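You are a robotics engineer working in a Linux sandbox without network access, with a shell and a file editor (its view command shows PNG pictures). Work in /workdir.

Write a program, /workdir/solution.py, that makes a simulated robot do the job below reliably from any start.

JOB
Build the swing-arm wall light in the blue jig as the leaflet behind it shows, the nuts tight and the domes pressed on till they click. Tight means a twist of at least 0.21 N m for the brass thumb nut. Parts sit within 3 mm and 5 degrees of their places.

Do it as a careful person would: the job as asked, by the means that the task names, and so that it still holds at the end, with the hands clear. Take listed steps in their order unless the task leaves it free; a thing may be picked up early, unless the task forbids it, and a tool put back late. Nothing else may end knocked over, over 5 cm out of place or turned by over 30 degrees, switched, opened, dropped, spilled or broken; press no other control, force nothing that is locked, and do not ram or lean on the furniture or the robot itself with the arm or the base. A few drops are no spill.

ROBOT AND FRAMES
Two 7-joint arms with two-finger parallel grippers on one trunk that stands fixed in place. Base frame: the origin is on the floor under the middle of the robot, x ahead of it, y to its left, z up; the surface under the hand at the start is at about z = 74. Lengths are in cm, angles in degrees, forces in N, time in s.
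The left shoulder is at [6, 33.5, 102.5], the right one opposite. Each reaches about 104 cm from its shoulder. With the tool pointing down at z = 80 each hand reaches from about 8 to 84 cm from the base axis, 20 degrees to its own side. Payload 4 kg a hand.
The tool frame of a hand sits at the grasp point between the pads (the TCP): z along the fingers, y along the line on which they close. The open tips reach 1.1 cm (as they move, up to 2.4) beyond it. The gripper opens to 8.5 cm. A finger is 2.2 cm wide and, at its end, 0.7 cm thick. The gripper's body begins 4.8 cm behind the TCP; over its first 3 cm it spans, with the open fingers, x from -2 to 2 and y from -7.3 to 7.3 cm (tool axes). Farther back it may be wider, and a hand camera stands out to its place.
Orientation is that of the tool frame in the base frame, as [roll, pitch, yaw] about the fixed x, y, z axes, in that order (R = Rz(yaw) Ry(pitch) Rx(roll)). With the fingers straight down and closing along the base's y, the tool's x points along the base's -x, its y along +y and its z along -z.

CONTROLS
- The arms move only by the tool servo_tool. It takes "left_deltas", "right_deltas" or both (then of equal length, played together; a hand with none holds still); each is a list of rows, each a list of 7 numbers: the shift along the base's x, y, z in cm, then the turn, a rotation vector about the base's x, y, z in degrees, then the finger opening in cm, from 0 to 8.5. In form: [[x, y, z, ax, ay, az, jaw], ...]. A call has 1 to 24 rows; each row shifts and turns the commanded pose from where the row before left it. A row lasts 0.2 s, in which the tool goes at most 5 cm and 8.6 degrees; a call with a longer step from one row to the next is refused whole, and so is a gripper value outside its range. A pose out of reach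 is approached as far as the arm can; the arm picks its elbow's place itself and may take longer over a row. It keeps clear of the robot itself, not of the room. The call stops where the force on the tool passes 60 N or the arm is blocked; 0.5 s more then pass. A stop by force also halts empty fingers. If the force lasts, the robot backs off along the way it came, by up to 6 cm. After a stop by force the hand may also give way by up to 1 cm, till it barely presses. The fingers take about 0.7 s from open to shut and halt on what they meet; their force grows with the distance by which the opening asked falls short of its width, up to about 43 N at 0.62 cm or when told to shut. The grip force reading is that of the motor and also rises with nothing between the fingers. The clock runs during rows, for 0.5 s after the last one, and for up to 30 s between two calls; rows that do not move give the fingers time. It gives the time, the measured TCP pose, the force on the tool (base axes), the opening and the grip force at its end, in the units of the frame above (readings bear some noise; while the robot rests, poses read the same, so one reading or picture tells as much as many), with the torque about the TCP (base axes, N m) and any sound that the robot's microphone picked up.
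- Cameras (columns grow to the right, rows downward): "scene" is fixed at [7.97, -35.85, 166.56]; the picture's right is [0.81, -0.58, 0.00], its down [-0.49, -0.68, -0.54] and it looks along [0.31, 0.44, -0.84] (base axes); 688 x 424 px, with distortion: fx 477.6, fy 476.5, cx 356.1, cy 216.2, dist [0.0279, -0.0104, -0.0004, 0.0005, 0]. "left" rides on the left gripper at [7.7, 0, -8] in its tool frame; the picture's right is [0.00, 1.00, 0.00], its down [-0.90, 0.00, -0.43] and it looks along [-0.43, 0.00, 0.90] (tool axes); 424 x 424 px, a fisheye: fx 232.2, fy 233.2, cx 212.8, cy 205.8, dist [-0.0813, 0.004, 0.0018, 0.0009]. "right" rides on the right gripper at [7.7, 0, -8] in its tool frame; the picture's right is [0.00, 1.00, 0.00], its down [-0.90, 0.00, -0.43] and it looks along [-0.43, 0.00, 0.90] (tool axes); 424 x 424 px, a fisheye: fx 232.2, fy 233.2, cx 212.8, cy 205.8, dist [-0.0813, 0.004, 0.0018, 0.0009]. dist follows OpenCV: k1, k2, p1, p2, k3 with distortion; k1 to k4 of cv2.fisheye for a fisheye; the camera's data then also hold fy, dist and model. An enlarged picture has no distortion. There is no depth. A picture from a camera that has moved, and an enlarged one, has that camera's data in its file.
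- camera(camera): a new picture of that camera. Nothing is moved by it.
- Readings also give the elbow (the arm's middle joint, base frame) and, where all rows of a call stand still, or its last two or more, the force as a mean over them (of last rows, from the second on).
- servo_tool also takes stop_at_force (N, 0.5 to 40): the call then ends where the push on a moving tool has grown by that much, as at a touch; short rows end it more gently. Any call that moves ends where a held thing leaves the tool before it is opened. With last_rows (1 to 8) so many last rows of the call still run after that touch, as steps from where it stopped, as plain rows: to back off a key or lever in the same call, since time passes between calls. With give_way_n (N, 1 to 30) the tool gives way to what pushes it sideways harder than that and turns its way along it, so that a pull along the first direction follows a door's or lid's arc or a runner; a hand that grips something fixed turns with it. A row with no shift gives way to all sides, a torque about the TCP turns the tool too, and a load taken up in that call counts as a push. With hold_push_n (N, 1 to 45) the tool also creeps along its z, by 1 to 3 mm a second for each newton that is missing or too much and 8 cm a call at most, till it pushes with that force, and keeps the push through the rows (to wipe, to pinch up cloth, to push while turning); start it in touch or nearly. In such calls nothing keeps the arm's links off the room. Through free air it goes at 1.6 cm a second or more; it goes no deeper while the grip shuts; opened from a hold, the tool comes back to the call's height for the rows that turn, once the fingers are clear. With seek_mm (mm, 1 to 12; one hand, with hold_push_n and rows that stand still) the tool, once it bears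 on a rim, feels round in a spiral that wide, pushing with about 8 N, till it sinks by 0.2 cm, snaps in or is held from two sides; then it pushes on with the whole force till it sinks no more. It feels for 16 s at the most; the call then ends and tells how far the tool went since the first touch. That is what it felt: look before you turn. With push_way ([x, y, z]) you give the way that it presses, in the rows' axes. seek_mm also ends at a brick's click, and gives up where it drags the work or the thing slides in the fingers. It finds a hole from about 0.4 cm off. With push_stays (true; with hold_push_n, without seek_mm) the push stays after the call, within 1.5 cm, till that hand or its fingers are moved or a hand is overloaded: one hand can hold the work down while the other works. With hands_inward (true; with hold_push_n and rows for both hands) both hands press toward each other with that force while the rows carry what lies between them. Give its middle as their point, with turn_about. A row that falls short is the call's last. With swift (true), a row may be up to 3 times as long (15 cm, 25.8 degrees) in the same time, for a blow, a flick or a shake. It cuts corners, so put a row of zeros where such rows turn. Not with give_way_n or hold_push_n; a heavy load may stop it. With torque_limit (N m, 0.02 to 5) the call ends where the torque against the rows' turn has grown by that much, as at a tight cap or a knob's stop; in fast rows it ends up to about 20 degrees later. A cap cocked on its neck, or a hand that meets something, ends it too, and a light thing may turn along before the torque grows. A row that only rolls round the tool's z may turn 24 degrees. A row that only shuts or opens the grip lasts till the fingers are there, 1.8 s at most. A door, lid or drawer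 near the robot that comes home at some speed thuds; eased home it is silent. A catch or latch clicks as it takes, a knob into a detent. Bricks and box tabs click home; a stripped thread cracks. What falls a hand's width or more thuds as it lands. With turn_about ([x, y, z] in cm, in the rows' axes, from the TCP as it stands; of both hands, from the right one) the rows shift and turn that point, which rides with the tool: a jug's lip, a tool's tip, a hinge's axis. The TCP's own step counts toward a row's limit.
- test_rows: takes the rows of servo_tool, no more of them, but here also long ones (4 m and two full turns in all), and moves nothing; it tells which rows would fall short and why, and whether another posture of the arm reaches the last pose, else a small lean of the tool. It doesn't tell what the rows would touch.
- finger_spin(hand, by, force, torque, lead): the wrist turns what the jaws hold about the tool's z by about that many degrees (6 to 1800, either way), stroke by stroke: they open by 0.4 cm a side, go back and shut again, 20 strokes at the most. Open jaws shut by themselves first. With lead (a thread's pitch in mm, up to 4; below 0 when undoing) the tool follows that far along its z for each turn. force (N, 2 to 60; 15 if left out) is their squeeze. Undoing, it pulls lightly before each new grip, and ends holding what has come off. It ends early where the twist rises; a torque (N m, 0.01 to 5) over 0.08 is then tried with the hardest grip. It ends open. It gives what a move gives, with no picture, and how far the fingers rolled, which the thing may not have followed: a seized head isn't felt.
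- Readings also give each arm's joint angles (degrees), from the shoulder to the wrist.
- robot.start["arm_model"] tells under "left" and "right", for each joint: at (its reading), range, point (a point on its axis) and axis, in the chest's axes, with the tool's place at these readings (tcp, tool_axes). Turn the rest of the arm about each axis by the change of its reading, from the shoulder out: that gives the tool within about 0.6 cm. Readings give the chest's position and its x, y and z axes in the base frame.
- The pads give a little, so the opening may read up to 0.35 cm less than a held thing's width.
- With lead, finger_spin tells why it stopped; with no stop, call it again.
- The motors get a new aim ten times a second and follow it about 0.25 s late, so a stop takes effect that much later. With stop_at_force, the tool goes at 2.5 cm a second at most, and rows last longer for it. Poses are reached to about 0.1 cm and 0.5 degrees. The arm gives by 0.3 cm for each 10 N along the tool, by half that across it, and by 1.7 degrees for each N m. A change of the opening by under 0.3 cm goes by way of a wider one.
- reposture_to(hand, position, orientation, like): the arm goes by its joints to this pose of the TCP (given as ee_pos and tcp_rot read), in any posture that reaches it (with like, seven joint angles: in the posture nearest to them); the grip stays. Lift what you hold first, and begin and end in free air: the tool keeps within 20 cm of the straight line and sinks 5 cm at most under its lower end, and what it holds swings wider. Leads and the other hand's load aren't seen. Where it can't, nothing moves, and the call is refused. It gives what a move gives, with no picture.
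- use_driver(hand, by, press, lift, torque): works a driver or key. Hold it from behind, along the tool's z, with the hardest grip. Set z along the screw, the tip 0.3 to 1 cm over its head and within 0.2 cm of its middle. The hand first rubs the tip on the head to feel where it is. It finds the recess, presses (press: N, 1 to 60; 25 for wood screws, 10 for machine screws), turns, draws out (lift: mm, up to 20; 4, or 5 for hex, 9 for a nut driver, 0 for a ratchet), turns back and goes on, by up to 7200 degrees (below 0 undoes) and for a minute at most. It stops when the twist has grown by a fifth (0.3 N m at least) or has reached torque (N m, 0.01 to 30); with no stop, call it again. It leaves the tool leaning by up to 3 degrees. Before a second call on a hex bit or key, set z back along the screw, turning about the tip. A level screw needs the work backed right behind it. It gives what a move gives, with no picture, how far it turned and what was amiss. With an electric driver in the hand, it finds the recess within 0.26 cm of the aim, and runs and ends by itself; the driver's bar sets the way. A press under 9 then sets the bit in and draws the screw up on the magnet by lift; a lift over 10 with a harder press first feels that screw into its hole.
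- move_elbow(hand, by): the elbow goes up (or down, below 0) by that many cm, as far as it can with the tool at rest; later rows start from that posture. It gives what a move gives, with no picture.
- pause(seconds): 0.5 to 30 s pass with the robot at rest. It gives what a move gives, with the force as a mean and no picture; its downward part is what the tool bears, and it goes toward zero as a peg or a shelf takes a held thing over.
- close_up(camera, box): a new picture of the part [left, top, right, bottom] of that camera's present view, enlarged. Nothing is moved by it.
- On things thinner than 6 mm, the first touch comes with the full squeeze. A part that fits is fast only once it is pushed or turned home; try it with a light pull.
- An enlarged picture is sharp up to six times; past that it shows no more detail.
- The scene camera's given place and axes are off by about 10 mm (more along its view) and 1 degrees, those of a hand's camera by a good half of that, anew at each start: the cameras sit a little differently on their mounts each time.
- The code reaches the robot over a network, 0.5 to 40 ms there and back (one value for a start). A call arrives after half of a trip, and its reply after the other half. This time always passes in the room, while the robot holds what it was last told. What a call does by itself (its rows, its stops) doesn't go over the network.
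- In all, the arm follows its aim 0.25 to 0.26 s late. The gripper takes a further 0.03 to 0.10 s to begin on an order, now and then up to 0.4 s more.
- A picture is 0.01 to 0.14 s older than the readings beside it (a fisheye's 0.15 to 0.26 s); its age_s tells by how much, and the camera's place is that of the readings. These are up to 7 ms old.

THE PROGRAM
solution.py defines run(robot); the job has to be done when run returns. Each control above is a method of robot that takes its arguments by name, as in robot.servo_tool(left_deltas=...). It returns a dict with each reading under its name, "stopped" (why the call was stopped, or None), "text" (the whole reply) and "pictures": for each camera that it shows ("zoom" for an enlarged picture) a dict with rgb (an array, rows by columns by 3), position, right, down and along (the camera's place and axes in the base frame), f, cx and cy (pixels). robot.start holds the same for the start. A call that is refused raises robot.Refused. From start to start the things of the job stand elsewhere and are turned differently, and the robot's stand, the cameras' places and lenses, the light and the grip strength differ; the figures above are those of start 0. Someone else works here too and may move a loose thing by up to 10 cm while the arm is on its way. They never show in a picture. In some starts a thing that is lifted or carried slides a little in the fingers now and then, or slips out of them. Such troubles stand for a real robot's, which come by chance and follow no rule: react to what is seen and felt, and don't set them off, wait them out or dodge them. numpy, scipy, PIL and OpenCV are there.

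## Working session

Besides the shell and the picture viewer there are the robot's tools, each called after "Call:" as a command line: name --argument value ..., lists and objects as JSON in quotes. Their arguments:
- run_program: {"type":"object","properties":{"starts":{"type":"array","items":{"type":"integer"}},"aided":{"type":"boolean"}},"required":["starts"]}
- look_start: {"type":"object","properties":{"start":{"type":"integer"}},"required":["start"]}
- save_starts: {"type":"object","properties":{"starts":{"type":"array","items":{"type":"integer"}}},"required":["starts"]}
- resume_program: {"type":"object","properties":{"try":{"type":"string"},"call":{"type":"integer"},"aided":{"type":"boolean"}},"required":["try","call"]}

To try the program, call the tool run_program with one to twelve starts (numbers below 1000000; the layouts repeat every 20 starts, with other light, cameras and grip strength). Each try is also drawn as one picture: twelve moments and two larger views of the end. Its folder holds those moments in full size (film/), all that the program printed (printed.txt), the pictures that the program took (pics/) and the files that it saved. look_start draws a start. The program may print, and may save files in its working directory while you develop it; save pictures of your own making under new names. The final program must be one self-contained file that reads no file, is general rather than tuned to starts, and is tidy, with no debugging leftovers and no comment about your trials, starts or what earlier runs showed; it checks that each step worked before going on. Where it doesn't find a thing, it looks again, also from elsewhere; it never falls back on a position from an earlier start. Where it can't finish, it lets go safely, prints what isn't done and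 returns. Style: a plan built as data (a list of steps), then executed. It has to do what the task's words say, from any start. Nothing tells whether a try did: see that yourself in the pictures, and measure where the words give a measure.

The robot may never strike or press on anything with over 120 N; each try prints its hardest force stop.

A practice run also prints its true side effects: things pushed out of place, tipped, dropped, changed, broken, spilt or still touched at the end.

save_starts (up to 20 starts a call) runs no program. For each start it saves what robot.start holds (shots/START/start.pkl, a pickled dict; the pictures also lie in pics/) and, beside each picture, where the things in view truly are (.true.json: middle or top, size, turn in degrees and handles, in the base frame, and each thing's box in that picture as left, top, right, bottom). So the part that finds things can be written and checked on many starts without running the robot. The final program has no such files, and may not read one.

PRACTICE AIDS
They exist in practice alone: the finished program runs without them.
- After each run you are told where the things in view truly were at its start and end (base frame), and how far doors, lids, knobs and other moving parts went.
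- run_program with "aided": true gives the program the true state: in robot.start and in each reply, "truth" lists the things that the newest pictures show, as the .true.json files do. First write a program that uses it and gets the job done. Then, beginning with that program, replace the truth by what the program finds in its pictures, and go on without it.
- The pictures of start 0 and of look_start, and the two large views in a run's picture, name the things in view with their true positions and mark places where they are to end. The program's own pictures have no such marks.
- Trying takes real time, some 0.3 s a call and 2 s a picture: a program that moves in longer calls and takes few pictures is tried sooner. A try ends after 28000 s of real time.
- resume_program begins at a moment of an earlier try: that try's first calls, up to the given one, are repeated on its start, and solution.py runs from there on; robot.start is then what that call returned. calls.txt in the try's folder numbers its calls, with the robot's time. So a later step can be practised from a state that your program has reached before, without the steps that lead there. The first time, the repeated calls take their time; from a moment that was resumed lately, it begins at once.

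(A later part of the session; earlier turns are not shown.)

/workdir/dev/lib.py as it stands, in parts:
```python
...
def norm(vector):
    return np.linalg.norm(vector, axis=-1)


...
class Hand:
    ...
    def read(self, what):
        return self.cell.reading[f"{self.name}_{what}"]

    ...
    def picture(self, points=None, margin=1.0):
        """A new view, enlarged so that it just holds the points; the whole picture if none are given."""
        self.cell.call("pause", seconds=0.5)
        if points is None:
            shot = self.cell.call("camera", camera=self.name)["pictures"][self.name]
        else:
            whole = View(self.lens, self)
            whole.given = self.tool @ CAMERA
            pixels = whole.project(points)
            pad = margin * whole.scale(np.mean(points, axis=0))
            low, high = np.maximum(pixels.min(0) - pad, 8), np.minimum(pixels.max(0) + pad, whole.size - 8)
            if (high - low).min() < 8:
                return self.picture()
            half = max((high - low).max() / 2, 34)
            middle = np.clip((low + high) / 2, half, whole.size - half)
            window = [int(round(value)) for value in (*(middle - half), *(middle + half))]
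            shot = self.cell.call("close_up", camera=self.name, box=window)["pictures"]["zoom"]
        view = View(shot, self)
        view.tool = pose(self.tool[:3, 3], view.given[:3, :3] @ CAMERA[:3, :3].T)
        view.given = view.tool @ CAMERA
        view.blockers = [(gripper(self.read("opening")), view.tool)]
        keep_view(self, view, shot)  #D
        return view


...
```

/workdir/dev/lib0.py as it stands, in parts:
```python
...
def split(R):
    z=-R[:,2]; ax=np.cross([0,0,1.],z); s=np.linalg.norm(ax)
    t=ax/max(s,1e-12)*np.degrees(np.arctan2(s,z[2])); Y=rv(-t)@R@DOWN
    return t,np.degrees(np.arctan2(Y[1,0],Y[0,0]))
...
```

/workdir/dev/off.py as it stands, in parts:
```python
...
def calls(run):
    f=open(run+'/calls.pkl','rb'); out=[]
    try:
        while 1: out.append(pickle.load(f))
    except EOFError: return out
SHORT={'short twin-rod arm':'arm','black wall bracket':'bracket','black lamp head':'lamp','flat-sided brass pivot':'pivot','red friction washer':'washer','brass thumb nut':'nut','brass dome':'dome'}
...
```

```bash
cd /workdir && python3 - <<'EOF'
exec(open('/workdir/dev/off.py').read())
def show(run_,a,b,kinds,near):
    C=calls(run_)
    for i in range(a,b):
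        n,kw,r=C[i]
        if n in('servo_tool',):
            h=list(kw)[0][:-7]
            print(i,len(kw[h+'_deltas']),r[h+'_ee_pos'],r[h+'_force'],r[h+'_wrist_torque'],[(SHORT[x['name']],x['centre'],x['yaw'],x['tilt']) for x in r['truth'] if SHORT.get(x['name']) in kinds and norm(np.array(x['centre'][:2])-near)<7])
show('runs/019_start4',182,208,('pivot','lamp'),(43,-17.7))
EOF
for k in pivot arm lamp bracket washer nut dome; do echo -n "$k: "; for s in 20 21 5 8 9 13 14 15 18; do grep -A5 -E "lowered|sought|spin" runs/019_start$s/log.txt | grep -E "confirm [0-9]+ $k" | awk '{printf "%s\n", $(NF-1)}'; done | sort -n | tr '\n' ' ' | cut -c1-200; echo; done
```

```text
182 1 [45.53, -17.79, 88.72] [-0.4, 0.5, 0.0] [0.0, -0.01, 0.01] [('lamp', [46.3, -17.8, 87.1], -90.0, 4), ('pivot', [41.5, -17.7, 81.0], -90.0, 0)]
183 1 [45.53, -17.78, 87.13] [-0.1, -0.3, -1.2] [-0.03, 0.06, 0.02] [('lamp', [46.3, -17.8, 85.5], -90.0, 4), ('pivot', [41.5, -17.7, 81.0], -90.0, 0)]
184 1 [45.54, -17.64, 87.21] [0.8, 0.7, -1.3] [-0.02, 0.04, -0.01] [('lamp', [46.3, -17.6, 85.6], -90.0, 4), ('pivot', [41.5, -17.7, 81.0], -90.0, 0)]
185 1 [45.47, -17.67, 87.15] [0.0, 0.4, -1.6] [0.02, 0.02, -0.02] [('lamp', [46.2, -17.7, 85.5], -91.0, 5), ('pivot', [41.5, -17.7, 81.0], -90.0, 0)]
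186 1 [45.47, -17.66, 87.2] [-0.1, 0.0, -1.3] [0.02, 0.04, 0.01] [('lamp', [46.2, -17.7, 85.6], -90.0, 5), ('pivot', [41.5, -17.7, 81.0], -90.0, 0)]
187 24 [45.52, -17.68, 84.38] [2.1, 0.0, 0.3] [-0.06, -0.06, 0.01] [('lamp', [46.3, -17.7, 82.8], -90.0, 9), ('pivot', [41.5, -17.7, 81.1], -90.0, 1)]
188 2 [45.85, -17.68, 83.36] [0.4, -0.3, 1.0] [0.0, -0.01, 0.02] [('lamp', [46.6, -17.7, 81.7], -92.0, 23), ('pivot', [41.4, -17.7, 81.4], -91.0, 17)]
189 5 [45.54, -17.71, 90.04] [-0.3, -0.3, -1.1] [-0.02, 0.04, -0.03] [('lamp', [46.3, -17.7, 88.5], -92.0, 21), ('pivot', [41.2, -17.6, 81.3], -99.0, 8)]
196 3 [44.98, -17.64, 88.27] [-0.2, -0.4, -1.2] [-0.04, 0.0, 0.04] [('lamp', [46.3, -17.6, 87.1], -90.0, 7), ('pivot', [41.2, -17.6, 81.3], -99.0, 8)]
197 1 [44.99, -17.72, 86.75] [-0.3, -0.1, -1.0] [-0.04, 0.07, -0.01] [('lamp', [46.3, -17.7, 85.5], -90.0, 7), ('pivot', [41.2, -17.6, 81.3], -99.0, 8)]
198 24 [45.02, -17.73, 83.36] [0.4, 0.6, 1.0] [-0.08, 0.06, 0.06] [('lamp', [46.3, -17.7, 82.2], -92.0, 19), ('pivot', [41.2, -17.6, 81.4], -102.0, 12)]
199 2 [45.0, -17.98, 81.23] [-0.5, 0.3, 0.3] [-0.03, -0.07, 0.07] [('lamp', [46.4, -17.9, 80.1], -91.0, 12), ('pivot', [41.6, -18.0, 81.3], -113.0, 10)]
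200 8 [43.05, -17.67, 89.58] [0.1, -0.7, -1.2] [-0.03, 0.02, 0.02] [('lamp', [44.3, -17.6, 88.4], -92.0, 14), ('pivot', [41.1, -17.8, 81.3], -108.0, 8)]
203 2 [44.74, -17.8, 88.08] [-0.3, 0.0, -0.9] [0.01, 0.06, 0.0] [('lamp', [46.2, -17.8, 87.1], -90.0, 9), ('pivot', [41.1, -17.8, 81.3], -108.0, 8)]
204 1 [44.72, -17.78, 86.52] [0.0, 0.4, -0.6] [-0.02, 0.04, 0.01] [('lamp', [46.2, -17.8, 85.6], -90.0, 9), ('pivot', [41.1, -17.8, 81.3], -108.0, 8)]
205 24 [44.81, -17.72, 84.08] [-0.2, 0.6, -1.7] [-0.05, 0.07, 0.01] [('lamp', [46.3, -17.7, 83.1], -90.0, 11), ('pivot', [41.1, -17.7, 81.3], -108.0, 8)]
206 2 [44.75, -17.76, 80.58] [-0.6, -0.7, 0.5] [-0.04, -0.04, -0.02] [('lamp', [46.2, -17.7, 79.7], -89.0, 8), ('pivot', [41.6, -17.9, 81.3], -111.0, 10)]
207 1 [44.74, -17.76, 80.58] [-0.6, 0.2, 0.4] [0.0, 0.01, -0.03] [('lamp', [46.2, -17.6, 79.6], -89.0, 6), ('pivot', [41.6, -17.8, 81.3], -111.0, 8)]
pivot: 0.225 0.244 0.261 0.302 0.316 0.424 0.565 0.803 0.825 0.825 0.840 0.842 0.858 0.859 0.864 0.865 0.865 0.868 0.868 0.870 0.872 0.873 0.879 0.880 0.903 0.907 0.909 0.913 0.922 0.922 0.924 0.931 0.944 0.

arm: 0.584 0.821 0.829 0.851 0.853 0.857 0.874 0.876 0.881 0.886 0.888 0.903 0.907 0.907 0.908 0.918 0.932 0.939 

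lamp: 0.809 0.849 0.853 0.877 0.878 0.891 0.900 0.904 0.906 

bracket: 0.874 0.876 0.885 0.903 0.903 0.919 0.920 0.921 0.926 

washer: 0.897 0.930 0.936 0.936 0.936 0.942 0.944 0.947 0.953 0.953 0.954 0.955 0.956 0.962 0.965 0.969 0.972 0.973 0.974 0.976 0.977 0.979 0.979 0.987 0.987 0.988 0.989 

nut: 0.788 0.800 0.806 0.812 0.816 0.818 0.825 0.825 0.832 0.835 0.840 0.840 0.842 0.843 0.847 0.848 0.848 0.850 0.853 0.854 0.855 0.857 0.858 0.860 0.862 0.864 0.867 0.868 0.872 0.874 0.875 0.877 0.881 0.

dome: 0.688 0.717 0.719 0.739 0.746 0.796 0.874 0.938 0.949 0.949 0.959 0.960 0.965 0.966 0.970 0.971 0.971 0.971 0.971 0.982 0.983 0.986 0.991 0.991 0.992 0.997 1.000 
```

```bash
cd /workdir && python3 - <<'EOF'
exec(open('/workdir/dev/off.py').read())
for run_ in sorted(glob.glob('runs/019_*')):
    C=calls(run_); L=open(run_+'/log.txt').read().splitlines()
    for kind in ('lamp','bracket'):
        a=next(int(l[1:].split()[0]) for l in L if 'STEP '+kind in l and not any('TROUBLE' in m for m in L[L.index(l):L.index(l)+3]))
        b=next(int(l[1:].split()[0]) for l in L if 'lowered '+kind in l and int(l[1:].split()[0])>a)
        out=[]
        for i in range(a-1,b+1):
            n,kw,r=C[i]
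            if n=='servo_tool': h=list(kw)[0][:-7]
            t=[x for x in r.get('truth') or [] if SHORT.get(x['name'])==kind]
            if t and n!='pause': out.append('%s%d/%.0f'%('L' if n=='close_up' else '',t[0]['tilt'],r[h+'_grasp_force']))
        print(run_[-7:],kind,' '.join(out))
EOF
```

```text
Traceback (most recent call last):
  File "<stdin>", line 12, in <module>
KeyError: 'right_grasp_force'
```

```bash
cd /workdir && python3 - <<'EOF'
exec(open('/workdir/dev/off.py').read())
for run_ in sorted(glob.glob('runs/019_*')):
    C=calls(run_); L=open(run_+'/log.txt').read().splitlines()
    for kind in ('lamp','bracket'):
        a=next(int(l[1:].split()[0]) for l in L if 'STEP '+kind in l and not any('TROUBLE' in m for m in L[L.index(l):L.index(l)+3]))
        b=next(int(l[1:].split()[0]) for l in L if 'lowered '+kind in l and int(l[1:].split()[0])>a)
        out=[]
        for i in range(a-1,b+1):
            n,kw,r=C[i]
            if n=='servo_tool': h=list(kw)[0][:-7]
            t=[x for x in r.get('truth') or [] if SHORT.get(x['name'])==kind]
            if t and n!='pause': out.append('%s%d/%.0f'%('L' if n=='close_up' else '',t[0]['tilt'],r.get(h+'_grasp_force',0)))
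        print(run_[-7:],kind,' '.join(out))
EOF
```

```text
start11 lamp 3/42 4/42 1/42 L1/0 1/42 1/42 1/42 1/42 1/42 1/42 1/42
start11 bracket 21/42 21/42 2/42 L2/0 2/42 2/42 2/41 2/42 2/41
start13 lamp 5/35 5/35 1/35 L2/0 2/34 2/34 2/35 2/35 2/35
start13 bracket 17/35 17/35 1/35 L1/0 1/35 1/34 0/35 0/34
start14 lamp 17/44 17/45 28/34 28/0 L28/0 28/0 L28/0 28/0 L28/0 28/0 28/0 L28/0 28/0 L28/0 28/0 L28/0 28/0 L28/0 28/0 L28/0 28/0 L28/0 28/0 28/0 28/0 L28/0 28/0 L28/0 28/0 L28/0 28/0 L28/0 28/0 28/0 28/0 28/0 L28/0 28/0 L28/0 28/0 28/0 29/45 28/44 39/45 39/44 39/45
start14 bracket 24/45 24/45 4/45 1/44 L1/0 1/45 1/45 1/45 0/45 0/44 0/44
start15 lamp 3/25 3/26 1/26 L1/0 1/26 1/26 1/26 1/26 1/26
start15 bracket 11/26 11/26 3/26 L3/0 3/26 3/26 2/26 2/26
start18 lamp 9/30 9/31 1/31 L1/0 1/31 2/31 2/31 2/31 2/31 2/31
start18 bracket 18/30 18/31 2/31 L2/0 2/31 2/31 2/31 1/31
start19 lamp 4/21 4/21 1/21 L1/0 2/20 1/21 1/21 1/21 1/21 1/20 1/21
start19 bracket 18/21 18/21 0/21 L0/0 0/21 0/21 0/21 0/20 0/21
start20 lamp 8/33 8/33 1/32 L1/0 1/33 1/32 0/33 0/33 0/33 0/33 1/33
start20 bracket 17/33 17/33 3/33 L3/0 3/33 3/33 3/33 2/33 1/33
start21 lamp 9/30 8/30 0/30 L0/0 0/30 0/30 1/30 0/30 0/29 0/29 0/30
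start21 bracket 17/30 17/30 0/30 L0/0 0/30 0/30 0/30
_start4 lamp 14/24 14/24 5/24 L5/0 4/24 4/24 4/24 5/24 5/24 9/24
_start4 bracket 16/23 16/24 2/24 L2/0 3/24 3/23 3/24 3/24 0/24
_start5 lamp 27/38 27/39 1/39 L1/0 1/39 1/38 0/39 0/38 0/39
_start5 bracket 30/39 30/39 0/39 L0/0 0/39 0/39 0/38 0/39 0/39
_start8 lamp 13/30 13/30 1/30 L1/0 1/30 1/30 1/30 1/30
_start8 bracket 18/29 18/30 4/30 L4/0 4/30 4/29 4/30 2/29
_start9 lamp 13/33 13/34 1/34 L1/0 1/34 1/34 1/34 1/34 1/34 1/34
_start9 bracket 4/34 4/34 1/34 L1/0 1/34 2/34 1/34
```

```bash
cd /workdir && ls && wc -l src/*.py solution.py && cat build.py && cat src/a_geometry.py src/a_kit.py
```

```text
build.py
dev
mont.py
pics
runs
sheet.py
shots
solution.py
src
start0
tr.py
view
   145 src/a_geometry.py
    85 src/a_kit.py
   168 src/b_pictures.py
   211 src/c_finder.py
   241 src/d_hand.py
   238 src/e_cell.py
   187 src/f_grips.py
   348 src/g_skills.py
    62 src/h_plan.py
  1774 solution.py
  3459 total
import sys,glob,re,pickle
import numpy as np
# build.py [final|lib] [extra.py] [RUN:CALL]
args=sys.argv[1:]; final='final' in args; extra=[a for a in args if a.endswith('.py')]
s=''.join(open(f).read() for f in sorted(glob.glob('/workdir/src/*.py')))
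if final:
    s=''.join(l for l in s.splitlines(True) if not l.rstrip().endswith('#D'))
else:
    s+=''.join('\n\n'+open(f).read() for f in extra)
    for a in args:
        if ':' in a:
            run,call=a.split(':'); f=open(glob.glob('/workdir/runs/'+run+'*')[0]+'/states.pkl','rb'); S={}
            try:
                while 1: c,st=pickle.load(f); S[c]=st
            except EOFError: pass
            print('states',[(c,len(st['placed'])) for c,st in S.items()])
            np.set_printoptions(precision=10)
            s+='\nfrom numpy import array\nRESUME = '+repr((int(call),S[int(call)]))+'\n'
    s+=open('/workdir/dev/devtools.py').read()
compile(s,'solution.py','exec')
open('/workdir/solution.py' if 'lib' not in args else '/workdir/dev/lib.py','w').write(s)
import contextlib
import functools
import itertools
from collections import Counter, namedtuple

import cv2
import numpy as np
from scipy.spatial import ConvexHull, cKDTree
from scipy.spatial.transform import Rotation

# ---------------------------------------------------------------- poses (4 x 4; cm, degrees)

X, Y, Z = np.eye(3)


def turn(vector):
    return cv2.Rodrigues(np.radians(np.asarray(vector, float)))[0]


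def turn_vector(matrix):
    return Rotation.from_matrix(matrix).as_rotvec(degrees=True)


def pose(place=(0, 0, 0), axes=np.eye(3)):
    result = np.eye(4)
    result[:3, :3], result[:3, 3] = axes, place
    return result


def inverse(frame):
    return pose(-frame[:3, :3].T @ frame[:3, 3], frame[:3, :3].T)


def apply(frame, points):
    return np.asarray(points, float) @ frame[:3, :3].T + frame[:3, 3]


def shifted(frame, by):
    return pose(frame[:3, 3] + by, frame[:3, :3])


def nudged(frame, step):
    """The frame shifted and turned by six numbers along its own axes."""
    return frame @ pose(step[:3], turn(step[3:6]))


def norm(vector):
    return np.linalg.norm(vector, axis=-1)


def unit(vector):
    return vector / np.maximum(norm(vector), 1e-9)[..., None]


def angle_between(a, b):
    return np.degrees(np.arctan2(norm(np.cross(a, b)), np.dot(a, b)))


def turn_onto(a, b):
    """The rotation vector of the smallest turn that lays direction a on direction b."""
    return unit(np.cross(a, b)) * angle_between(a, b)


def heading(vector):
    return np.degrees(np.arctan2(vector[1], vector[0]))


def wrapped(angle, period=360):
    return (angle + period / 2) % period - period / 2


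def tilt(frame):
    return angle_between(frame[:3, 2], Z)


# ---------------------------------------------------------------- shapes

BLACK, BRASS, RED, OTHER = range(4)


def lathe(profile, centre=(0, 0, 0), axis=Z, sides=36):
    """The corners of a turned solid; profile lists (height along the axis, radius)."""
    angles = np.arange(sides) * 2 * np.pi / sides
    ring = np.outer(np.cos(angles), np.roll(axis, 1)) + np.outer(np.sin(angles), np.roll(axis, 2))
    return np.vstack([np.add(centre, height * axis) + radius * ring for height, radius in profile])


def box(x, y, z):
    return np.array(list(itertools.product(x, y, z)), float)


class Shape:
    """A thing made of convex solids (colour, corners), with the rims of holes drawn on its faces."""

    def __init__(self, solids, rims=(), spacing=0.35):
        self.colours, solids = zip(*solids)
        self.solids, self.planes, edges = solids, [], []
        for index, corners in enumerate(solids):
            hull = ConvexHull(corners)
            self.planes.append(np.unique(hull.equations.round(5), axis=0))
            for face, others in enumerate(hull.neighbors):
                for corner, other in enumerate(others):
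                    one, two = hull.equations[face, :3], hull.equations[other, :3]
                    if face < other and one @ two < 0.99999:
                        a, b = corners[np.delete(hull.simplices[face], corner)]
                        edges.append((a, b, one, two, index))
        for centre, normal, radius in rims:
            ring = lathe([(0, radius)], centre, np.abs(normal), 24)
            edges += [(a, b, normal, normal, -1) for a, b in zip(ring, np.roll(ring, 1, 0))]
        rows = []
        for a, b, one, two, index in edges:
            count = int(np.ceil(norm(b - a) / spacing - 0.3)) or 1
            rows += [np.r_[a + (b - a) * (k + 0.5) / count, unit(b - a), one, two, index] for k in range(count)]
        rows = np.array(rows)
        self.points, self.tangents, self.side_a, self.side_b = (rows[:, k:k + 3] for k in (0, 3, 6, 9))
        self.owner = rows[:, 12].astype(int)
        self.crease = ((self.side_a * self.side_b).sum(1) < 0.8) | (self.owner < 0)
        self.colour = np.array([*self.colours, OTHER])[self.owner]
        self.inner = self.points + 0.45 * (np.array([solid.mean(0) for solid in solids])[self.owner] - self.points)
        self.corners = np.vstack(solids)
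        self.middle = (self.corners.min(0) + self.corners.max(0)) / 2
        self.radius = norm(self.corners - self.middle).max()

    def hits(self, eye, points, margin=0.0):
        """For each solid and point: how far along the line from the eye to the point it is entered (inf: never)."""
        entries = []
        for planes in self.planes:
            start = planes[:, :3] @ eye + planes[:, 3] - margin
            rate = (points - eye) @ planes[:, :3].T
            where = -start / np.where(np.abs(rate) < 1e-9, 1e-9, rate)
            enter = np.where(rate < 0, where, 0).max(1)
            leave = np.where(rate < 0, np.inf, where).min(1)
            entries.append(np.where((enter > 0) & (enter < leave), enter, np.inf))
        return np.array(entries)

    def gap(self, points):
        """Roughly the distance of each point from the surface; below zero inside."""
        return np.min([(points @ planes[:, :3].T + planes[:, 3]).max(1) for planes in self.planes], axis=0)

    def edges_seen_from(self, eye):
        """The indices of the edge points that show."""
        sight = eye - self.points
        front_a, front_b = (sight * self.side_a).sum(1) > 0, (sight * self.side_b).sum(1) > 0
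        index = np.flatnonzero((front_a != front_b) | (self.crease & front_a))
        return index[self.hits(eye, self.points[index], -0.02).min(0) > 0.999]


# ---------------------------------------------------------------- the kit (its measures in cm)

EYE_RADIUS, ARM_HALF, WASHER_HALF, NUT_HALF, NUT_LEAD = 2.3, 9.5, 0.2, 0.65, 0.15
BASE_HEIGHT, PIVOT_HEIGHT, DOME_HEIGHT = 0.6, 6.23, 2.2
BOARD_HEIGHT, PLATE_TOP, POCKET_FLOOR = 1.2, 1.2, 2.62
ROUND = ("washer", "nut", "dome")
SLOPES = {"lamp": -9, "bracket": -12}
FORKS = {"left": (0.8, 17.22), "right": (1.0, -17.22)}
POCKETS = {"left": (-5.0, 17.22), "middle": (3.0, 0.0), "right": (-5.0, -17.22)}


def disc(radius, half, x=0.0):
    return lathe([(-half, radius), (half, radius)], (x, 0, 0))


def bore(half, radius=0.6, x=0.0):
    return [((x, 0, side * half), side * Z, radius) for side in (-1, 1)]


def ridge(centre, along, half_length, half_width, heights):
    """A wall with a bevelled top; heights are those of its foot, its shoulder and its crest."""
    across = np.cross(Z, along)
    return np.array([np.add(centre, end * half_length * along + side * width * across + height * Z)
                     for end in (-1, 1) for side in (-1, 1)
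                     for width, height in zip((half_width, half_width, 0.09), heights)])


def jig_solids():
    """The jig's origin is on the board under it; x points away from the robot."""
    solids = [box((-8.46, 7.95), (-20.97, 20.97), (0, PLATE_TOP))]
    for x, y in POCKETS.values():
        solids.append(box((x - 2.48, x + 2.48), (y - 2.99, y + 2.99), (PLATE_TOP, POCKET_FLOOR)))
        for side in (-1, 1):
            solids.append(ridge((x, y + side * 2.74, 0), X, 2.48, 0.25, (POCKET_FLOOR, 2.87, 3.16)))
            solids.append(ridge((x + side * 2.23, y, 0), Y, 2.99, 0.25, (POCKET_FLOOR, 2.87, 3.16)))
    for x, y, half, heights in ((0.8, 17.2, 1.38, (5.78, 6.37, 6.87)), (1.0, -17.2, 2.18, (2.71, 4.19, 4.66))):
        solids.append(box((x - 0.49, x + 0.49), (y - half, y + half), (PLATE_TOP, heights[0])))
        solids += [ridge((x, y + side * (half - 0.34), 0), X, 0.49, 0.34, heights) for side in (-1, 1)]
    return [(OTHER, solid) for solid in solids]


def peg_solids():
    """The wooden pegs and the rest on the board, in the jig's frame."""
    solids = [box((-4.5, -3.5), (-36, -34), (0, 1.2))]
    for x, y, height in ((-10, -35, 1.6), (-9, 35, 1.9), *((-19.5, y, 1.2) for y in (3.9, 11.2, 18.5))):
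        solids.append(lathe([(0, 1.4), (height, 1.4)], (x, y, 0), sides=12))
        solids.append(lathe([(height, 0.42), (height + 0.85, 0.42)], (x, y, 0), sides=8))
    return [(OTHER, solid) for solid in solids]


def pivot_solids():
    arc = np.linspace(-1, 1, 11) * np.arcsin(1.85 / 2.36)
    base = np.array([(2.36 * np.sin(a), side * 2.36 * np.cos(a), z)
                     for a in arc for side in (-1, 1) for z in (0, BASE_HEIGHT)])
    stud = lathe([(BASE_HEIGHT, 0.495), (PIVOT_HEIGHT - 0.24, 0.495), (PIVOT_HEIGHT, 0.3)], sides=20)
    return [(BRASS, base), (OTHER, stud)]


def turned_along_x(colour, *profile, y=0.0, sides=36):
    return colour, lathe(profile, (0, y, 0), X, sides)


JIG = Shape(jig_solids())
PEGS = Shape(peg_solids(), spacing=1.0)
BOARD = Shape([(OTHER, box((-23, 9), (-40, 40), (-BOARD_HEIGHT, 0)))], spacing=1.0)
TABLE = Shape([(OTHER, box((-45, 45), (-80, 80), (-6, -BOARD_HEIGHT))),
               (OTHER, np.vstack([box((15, 30), (-45, 45), [-BOARD_HEIGHT]), box((22, 30), (-45, 45), [35])]))],
              spacing=20)
SHAPES = {
    "pivot": Shape(pivot_solids()),
    "washer": Shape([(RED, disc(2.0, WASHER_HALF - 0.04))], bore(WASHER_HALF - 0.04, 0.63)),
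    "nut": Shape([(BRASS, lathe([(-0.65, 1.31), (-0.55, 1.4), (0.55, 1.4), (0.65, 1.31)]))], bore(NUT_HALF, 0.53)),
    "dome": Shape([(BRASS, lathe([(0, 2.3), (1.2, 2.3), (1.65, 2.05), (1.95, 1.6), (DOME_HEIGHT, 0.87)]))]),
    "arm": Shape([(BLACK, disc(EYE_RADIUS, 0.86, -ARM_HALF)), (BLACK, disc(2.9, 0.86, ARM_HALF)),
                  *(turned_along_x(BLACK, (-8.2, 0.44), (7.5, 0.44), y=y, sides=12) for y in (-1.36, 1.36))],
                 bore(0.86, x=-ARM_HALF) + bore(0.86, x=ARM_HALF)),
    "lamp": Shape([(BLACK, disc(EYE_RADIUS, 0.86)), turned_along_x(BRASS, (2.2, 0.6), (3.58, 0.6), sides=20),
                   turned_along_x(BRASS, (3.58, 0.89), (4.12, 1.39), (7.61, 1.39)),
                   turned_along_x(BLACK, (7.61, 1.56), (11.96, 2.8))], bore(0.86)),
    "bracket": Shape([(BLACK, disc(EYE_RADIUS, 0.86)), turned_along_x(BRASS, (2.2, 0.59), (7.6, 0.59), sides=20),
                      turned_along_x(BLACK, (7.5, 1.0), (7.72, 2.45), (7.9, 2.7), (8.2, 2.8), (8.72, 2.79))],
                     bore(0.86)),
}
```

```bash
cd /workdir && cat src/g_skills.py
```

```text
# ---------------------------------------------------------------- picking and placing

# How far above its final height a part may be let go, if that is more than a little.
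PROUD = {"washer": 0.9, "nut": 1.3, "dome": 0.9}


def track(cell, part, views):
    """Measures a loose part's pose anew."""
    lean = 1.0 if part.kind in ROUND + ("arm",) and tilt(part.frame) < 5 else 4.0
    others = cell.around(part)
    part.frame = Part(part.kind, fit_part(views, part, (0.6, 0.6, 0.4, lean, lean, 6), (0.6, *FINE), others)).frame
    cell.level(part, views)
    part.quality = agreement(views[-1:], part.shape, part.frame, others)
    dbg("   track", views[-1].number, part.kind, part.middle, tilt(part.frame), heading(part.frame[:3, 0]), part.quality)  #D
    keep_fit(views[-1], part.kind, part.frame)  #D
    if part.quality < 0.45:
        raise Trouble(f"the {part.kind} is not where it was")


def close_in(cell, choice):
    """Comes near the part in two steps, looking at each; tells whether the part lies as the choice had it."""
    part, hand, views = choice.part, choice.hand, []
    planned, back = part.frame @ choice.grip, pose(-(5.0 if part.kind == "pivot" else 3.2) * Z)
    dbg("PICK", part.kind, hand.name, part.middle, choice.cost, choice.opening, choice.site.point, *yaw_and_lean(choice.grip[:3, :3]), "lean %.0f" % lean_of(planned))  #D
    hand.jaw = WIDE_OPEN
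    hand.travel(planned @ pose(-10 * Z))
    for margin in (1.5, 0.8):
        views.append(hand.picture(part.corners, margin))
        track(cell, part, views)
        change = inverse(planned) @ part.frame @ choice.grip
        if norm(change[:3, 3]) > 1.0 or norm(turn_vector(change[:3, :3])) > 12:
            dbg("   replan", change[:3, 3], turn_vector(change[:3, :3]))  #D
            hand.move(planned @ pose(-10 * Z))
            return False
        hand.jaw = choice.opening
        hand.move(part.frame @ choice.grip @ back, stride=3.0)
    hand.settle(part.frame @ choice.grip @ back, within=0.1)
    return True


def grasp(cell, choice):
    part, hand, site = choice.part, choice.hand, choice.site
    tool = part.frame @ choice.grip
    cell.setbacks.append((hand, tool, 3.0))
    distance = hand.error(tool)[0] @ tool[:3, 2]
    if hand.feel(tool[:3, 2], distance, 5, stride=0.45) < distance - 0.35:
        raise Trouble(f"the fingers met something on their way round the {part.kind}")
    hand.set_jaw(0)
    dbg("   gripped", part.kind, hand.read("opening"), hand.read("grasp_force"), *hand.error(tool), hand.read("force"))  #D
    if abs(hand.read("opening") - site.width + 0.1) > 0.45:
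        raise Trouble(f"the fingers did not close on the {part.kind}")
    cell.setbacks.pop()
    cell.loose.remove(part)
    hand.load, hand.site, hand.hold = part, site, inverse(hand.tool) @ part.frame
    hand.hold[1, 3] -= apply(hand.hold, site.point)[1]
    hand.move(shifted(hand.aim, 2.0 * Z), stride=1.0)


def look_at_load(hand, also):
    """Measures how the part sits in the fingers, even if it has slid or swung; gives a view that holds `also` too."""
    part = hand.load
    for margin in (1.0, 3.0, 1.0):
        view = hand.picture(np.vstack([apply(hand.tool @ hand.hold, part.shape.corners), also]), margin)
        about, frame = view.tool @ pose(apply(hand.hold, hand.site.point)), view.tool @ hand.hold
        if margin > 1:
            moves = [np.array([0, 0, z, 0, pitch, 0]) for z in (0, 0.9, 1.8) for pitch in (0, -12, 12, -25, 25, -40, 40)]
            fits = [fit([view], part.shape, nudged(about, move) @ inverse(about) @ frame, (0.6, 0.1, 0.6, 8, 10, 12),
                        (1.2, 1.0, 0.8, 0.6, *FINE), about @ pose(move[:3])) for move in moves]
            frame = max(fits, key=lambda frame: agreement([view], part.shape, frame))
        else:
            leeway = (0.5, 0.1, 0.4, 3, 4 if part.kind == "dome" else 8, 5)
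            frame = fit([view], part.shape, frame, leeway, (0.5, *FINE), about)
        quality = agreement([view], part.shape, frame)
        change = inverse(about) @ frame @ inverse(hand.hold) @ inverse(view.tool) @ about  #D
        dbg("   held", view.number, part.kind, "moved", change[:3, 3], turn_vector(change[:3, :3]), quality)  #D
        keep_fit(view, part.kind, frame)  #D
        if quality > 0.6:
            hand.hold = inverse(view.tool) @ frame
            view.blockers.append((part.shape, frame))
            if margin == 1 and quality > 0.68:
                return view
    if quality > 0.6:
        return view
    raise Trouble(f"the {part.kind} cannot be made out in the fingers")


def look_at_pivots(cell, slot, view):
    """Measures anew where the tips of the slot's pivots are, if they show well."""
    for pivot in (cell.placed[PIVOTS[pocket]] for pocket in slot.pockets):
        others = cell.around(pivot)
        frame = fit([view], pivot.shape, pivot.frame, (0.1, 0.1, 0.02, 0.8, 0.8, 2), (0.3, 0.2, 0.15, 0.1, 0.07),
                    pose(pivot.frame[:3, 3]), others)
        tip = apply(frame, (PIVOT_HEIGHT + 0.05) * Z)
        dbg("   pivot", view.number, tip[:2] - pivot.frame[:2, 3], tilt(frame), view.unblocked(tip[None], others)[0], agreement([view], pivot.shape, frame, others))  #D
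        keep_fit(view, "pivot", frame)  #D
        if view.unblocked(tip[None], others)[0] and agreement([view], pivot.shape, frame, others) > 0.4:
            pivot.frame[:2, 3] = tip[:2]


def past_load(hand, tool, points):
    """A pose beside that one from which the camera sees the points past the fingers and their load."""
    def hidden(frame):
        eye = apply(frame, CAMERA[:3, 3])
        return sum(np.isfinite(shape.hits(apply(inverse(at), eye), apply(inverse(at), points), 0.7)).any(0).sum()
                   for shape, at in ((gripper(hand.read("opening")), frame), (hand.load.shape, frame @ hand.hold)))
    steps = [(0, 0), (-1, 0), (-2, 0), (-3, 0), (0, 3.5), (0, -3.5), (0, 5), (0, -5)]
    frames = [shifted(tool, tool[:3, :2] @ step * [1, 1, 0]) for step in steps]
    return min(filter(hand.may_reach, frames), key=hidden, default=tool)


def best_seat(cell, hand, targets):
    """Of the poses in which the held part may end, the one that suits the hand best."""
    things = cell.things()

    def cost(seat):
        tool = seat @ inverse(hand.hold)
        return (strain(hand, tool) + norm(hand.error(tool)[1]) / 150
                + 5 * cramped(tool, hand.site.width, things))
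    seat = min(targets, key=cost)
    if not np.isfinite(cost(seat)):
        raise Trouble(f"the {hand.load.kind}'s place is out of reach with this grip")
    return seat


def lower(hand, seat):
    """Lowers the held part toward the seat till it bears; tells how far above the seat it is then."""
    def height():
        return (hand.tool @ hand.hold)[2, 3] - seat[2, 3]
    hand.feel(-Z, height() + 0.25, 6)
    dbg("   lowered", hand.load.kind, "left", height(), (hand.tool @ hand.hold)[:2, 3] - seat[:2, 3], hand.read("force"))  #D
    return height()


def seek(hand, seat):
    """Feels round for the way in and pushes on; tells how far above the seat the held part is then."""
    hand.cell.call("servo_tool", **{f"{hand.name}_deltas": [[0] * 7] * 2}, hold_push_n=8, seek_mm=4, push_way=[0, 0, -1])
    hand.aim = hand.tool
    dbg("   sought", (hand.tool @ hand.hold)[:3, 3] - seat[:3, 3], hand.read("force"), notes(hand.cell.reading)[:150])  #D
    return (hand.tool @ hand.hold)[2, 3] - seat[2, 3]


def insert(cell, hand, slot):
    """Brings the held part down into its slot; gives the pose that it has there."""
    part = hand.load
    entry = PIVOTS["left"].height + (BASE_HEIGHT if slot.kind == "pivot" else PIVOT_HEIGHT)
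    rise = entry - slot.height - part.shape.solids[0][:, 2].min()
    tips = apply(cell.jig, [(*POCKETS[pocket], entry) for pocket in slot.pockets])
    for _ in range(3):
        above = shifted(best_seat(cell, hand, seats(cell, slot)), (rise + 3.5) * Z) @ inverse(hand.hold)
        hand.travel(above if slot.kind == "pivot" else past_load(hand, above, tips))
        view = look_at_load(hand, np.vstack([tips, tips - 2 * Z]))
        if slot.kind != "pivot":
            look_at_pivots(cell, slot, view)
        seat = best_seat(cell, hand, seats(cell, slot))
        above = shifted(seat, (rise + 0.6) * Z) @ inverse(hand.hold)
        hand.move(shifted(above, 1.5 * Z), stride=2.0)
        hand.settle(above)
        for way_down in (lower, seek):
            height = way_down(hand, seat)
            if height < PROUD.get(slot.kind, 0.45):
                return shifted(seat, height * Z) if slot.kind in ("nut", "dome") else seat
    raise Trouble(f"the {slot.kind} does not go down into its place")


def let_go(hand):
    """Opens the fingers a little and draws them back."""
    hand.load = None
    hand.set_jaw(hand.read("opening") + 1.1)
    hand.move(shifted(hand.aim, -5.5 * hand.aim[:3, 2]), stride=2.0)


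def confirm(cell, slot, part, view):
    """Tells whether the view shows the part in the slot, and notes it down if so."""
    others, proud = cell.around(part), PROUD.get(slot.kind, 0.4)
    seat = shifted(part.frame, (cell.jig[2, 3] + slot.height - part.frame[2, 3]) * Z)
    leeway = (0.3, 0.3, 0.02, 0.1, 0.1, 3) if slot.kind == "pivot" else (0.1, 0.1, 0.3, 1, 1, 2)
    frames = [fit([view], part.shape, shifted(seat, rise * Z), leeway, FINE, pose(seat[:3, 3] + rise * Z), others)
              for rise in np.arange(0, proud, 0.4)]
    frame = max(frames, key=lambda frame: agreement([view], part.shape, frame, others))
    quality, needed = agreement([view], part.shape, frame, others), 0.45
    if slot.kind == "dome":
        nut = next(nut for other, nut in cell.placed.items() if (other.kind, other.pockets) == ("nut", slot.pockets))
        needed = max(needed, agreement([view], nut.shape, nut.frame))
    dbg("   confirm", view.number, *slot[:2], frame[:3, 3] - seat[:3, 3], turn_vector(frame[:3, :3] @ seat[:3, :3].T), quality, needed)  #D
    keep_fit(view, part.kind, frame)  #D
    if quality < needed or not -0.4 < frame[2, 3] - seat[2, 3] < proud or tilt(frame) > 5:
        return False
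    part.frame, cell.placed[slot] = frame, part
    if slot.kind not in ("pivot", "dome"):
        look_at_pivots(cell, slot, view)
    return True


def build_in(cell, hand, slot):
    part, clicks = hand.load, cell.clicks
    dbg("STEP", *slot)  #D
    part.frame = insert(cell, hand, slot)
    part.fast = slot.kind == "dome" and cell.clicks > clicks
    let_go(hand)
    if not confirm(cell, slot, part, hand.picture(part.corners)):
        raise Trouble(f"the {slot.kind} is not seen in its place")


def put_down(hand, target):
    dbg("PUT DOWN", hand.load.kind, apply(target, hand.load.shape.middle), "tilt %.0f" % tilt(target))  #D
    hand.travel(shifted(target, 2.0 * Z) @ inverse(hand.hold))
    lower(hand, target)
    let_go(hand)


def next_move(cell, slot):
    """The next grip toward filling the slot, and whether it leads right there.

    What lies on the jig comes first; where the fingers have no room at a part, its neighbours are moved."""
    spares = [part for part in cell.loose if part.kind == slot.kind]
    fallen = sorted((part for part in cell.loose if part.quality > SURE and cell.over_jig(part.corners)),
                    key=lambda part: -part.middle[2])
    near = [part for part in cell.loose
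            if part not in spares and any(part.gap(spare.corners).min() < 2.5 for spare in spares)]
    for parts in [*([part] for part in fallen), spares, near]:
        wanted = [part for part in parts if part in spares]
        if choice := choose(cell, ways_to_grip(cell, wanted, [SITES[slot.kind]]), seats(cell, slot)):
            return choice, True
        for part in parts:
            later = next(other for other in SLOTS if other.kind == part.kind and other not in cell.placed)
            if choice := next(relays(cell, part, seats(cell, later), on_plate=bool(wanted)), None):
                return choice, False
    raise Trouble(f"no {slot.kind} is seen that can be gripped and brought to its place")


def put_on(cell, slot):
    """Fills the slot; a part that lies awkwardly or in the way is first set down on a free spot."""
    cell.setbacks = [setback for setback in cell.setbacks if np.isfinite(setback[2])]
    for _ in range(12):
        choice, direct = next_move(cell, slot)
        if in_reach(cell, choice) and close_in(cell, choice):
            grasp(cell, choice)
            if direct:
                return build_in(cell, choice.hand, slot)
            put_down(choice.hand, choice.target)
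            cell.survey()
    raise Trouble(f"the {slot.kind} does not come to lie so that it can be gripped")


# ---------------------------------------------------------------- tightening and pressing

TIGHT, STROKE = 0.3, 155


def upright(hand, place, wrist=0.0):
    return pose(place, tool_axes(hand.easy_yaw(place) + wrist))


def hand_for(cell, place):
    """The hand that works best, fingers down, at that place; the other one is taken out of its way."""
    hand = min(cell.hands, key=lambda hand: strain(hand, upright(hand, place)) + norm(hand.aim[:3, 3] - place) / 30)
    cell.make_room_for(hand)
    return hand


def tighten(cell, slot):
    """Runs the nut down with a light grip, which slips before the thread can suffer, then tries it for tightness."""
    nut, grip = cell.placed[slot], SITES["nut"]
    lowest = seats(cell, slot)[0][:3, 3] + (tip_depth(grip.width) - grip.overlaps[0]) * Z
    height = nut.frame[2, 3] - cell.jig[2, 3] - slot.height
    hand = hand_for(cell, lowest)
    hand.jaw = grip.width + 0.9
    hand.travel(upright(hand, lowest + (height + 3) * Z, hand.wrist_turn(hand.aim)))
    for _ in range(12):
        hand.roll(STROKE)
        hand.settle(upright(hand, lowest + max(height, 0) * Z, STROKE), within=0.15)
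        hand.set_jaw(grip.width - 0.25)
        stop = hand.roll(-STROKE, torque_limit=0.1)
        dbg("   stroke", height, hand.tool[:3, 3] - lowest, hand.read("opening"), hand.read("grasp_force"), hand.read("wrist_torque"), hand.read("joint angles"))  #D
        hand.set_jaw(grip.width + 0.9)
        height -= NUT_LEAD * (STROKE - hand.wrist_turn(hand.aim)) / 360
        if stop or height < -0.2:
            hand.roll(60)
            reply = cell.call("finger_spin", hand=hand.name, by=360, torque=TIGHT, lead=10 * NUT_LEAD)
            dbg("   spin", hand.tool[:3, 3] - lowest, notes(reply))  #D
            hand.aim = hand.tool
            if "twist" in reply["text"] and "torque asked for" in reply["text"]:
                break
    else:
        raise Trouble("the nut does not come tight")
    hand.move(shifted(hand.aim, 5 * Z), stride=2.0)
    if not confirm(cell, slot, nut, hand.picture(nut.corners)) or nut.frame[2, 3] - cell.jig[2, 3] > slot.height + 0.3:
        raise Trouble("the nut is not seen down on the eye")
    nut.fast = True


def press(cell, slot):
    """Pushes on the dome with the shut fingertips till it clicks."""
    dome = cell.placed[slot]
    home = seats(cell, slot)[0][:3, 3] + (DOME_HEIGHT + tip_depth(0)) * Z
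    hand, clicks = hand_for(cell, home), cell.clicks
    hand.travel(upright(hand, home + 4 * Z, hand.wrist_turn(hand.aim)))
    hand.set_jaw(0)
    hand.settle(upright(hand, home + 1.5 * Z, hand.wrist_turn(hand.aim)), within=0.1)
    for force in (15, 30):
        if cell.clicks == clicks:
            hand.feel(-Z, 3.0, force, stride=0.2)
    height = hand.tool[2, 3] - home[2]
    dbg("   pressed", height, cell.clicks - clicks)  #D
    hand.move(shifted(hand.aim, 5 * Z), stride=2.0)
    hand.set_jaw(WIDE_OPEN)
    if height < -0.5 or not confirm(cell, slot, dome, hand.picture(dome.corners)):
        del cell.placed[slot]
        raise Trouble("the dome is not on the nut")
    if cell.clicks == clicks and abs(height) > 0.25:
        raise Trouble("the dome does not click on")
    dome.fast = True


# ---------------------------------------------------------------- after trouble


def free_hand(cell, hand):
    """Sets down what is still held, and lifts the fingers out from among the parts."""
    if part := hand.load:
        part.frame = hand.tool @ hand.hold
        held = Choice(0, part, hand, hand.site, inverse(hand.hold))
        choices = (set_down_at(cell, held, rest, SELF_RIGHTING) for rest in free_rests(cell, part, on_plate=False))
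        choice = next((choice for choice in itertools.islice(filter(None, choices), 20)
                       if hand.can_go(shifted(choice.target, 8 * Z) @ held.grip, choice.target @ held.grip)), None)
        if choice:
            return put_down(hand, choice.target)
        hand.feel(-Z, part.middle[2] - cell.jig[2, 3] + BOARD_HEIGHT, 6)
    if hand.aim[2, 3] < cell.jig[2, 3] + CLEAR_HEIGHT + 3 or part:
        let_go(hand)


def take_stock(cell, begun):
    """Looks, from several sides if need be, at each begun slot that no later part covers; then for the loose parts."""
    for hand in cell.hands:
        free_hand(cell, hand)
    for index, slot in reversed(list(enumerate(SLOTS))):
        part = cell.placed.get(slot) or Part(slot.kind, seats(cell, slot)[0])
        covered = any(later in cell.placed and set(later.pockets) & set(slot.pockets) for later in SLOTS[index + 1:])
        if slot in begun and not (covered or part.fast):
            hand = hand_for(cell, part.middle)
            views = (hand.look_from(hand.viewpoint(part.middle, 16 + part.shape.radius, wrist * hand.side), part.corners)
                     for wrist in (-70, 20, 110))
            if not any(confirm(cell, slot, part, view) for view in views):
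                cell.placed.pop(slot, None)
    cell.survey()
```

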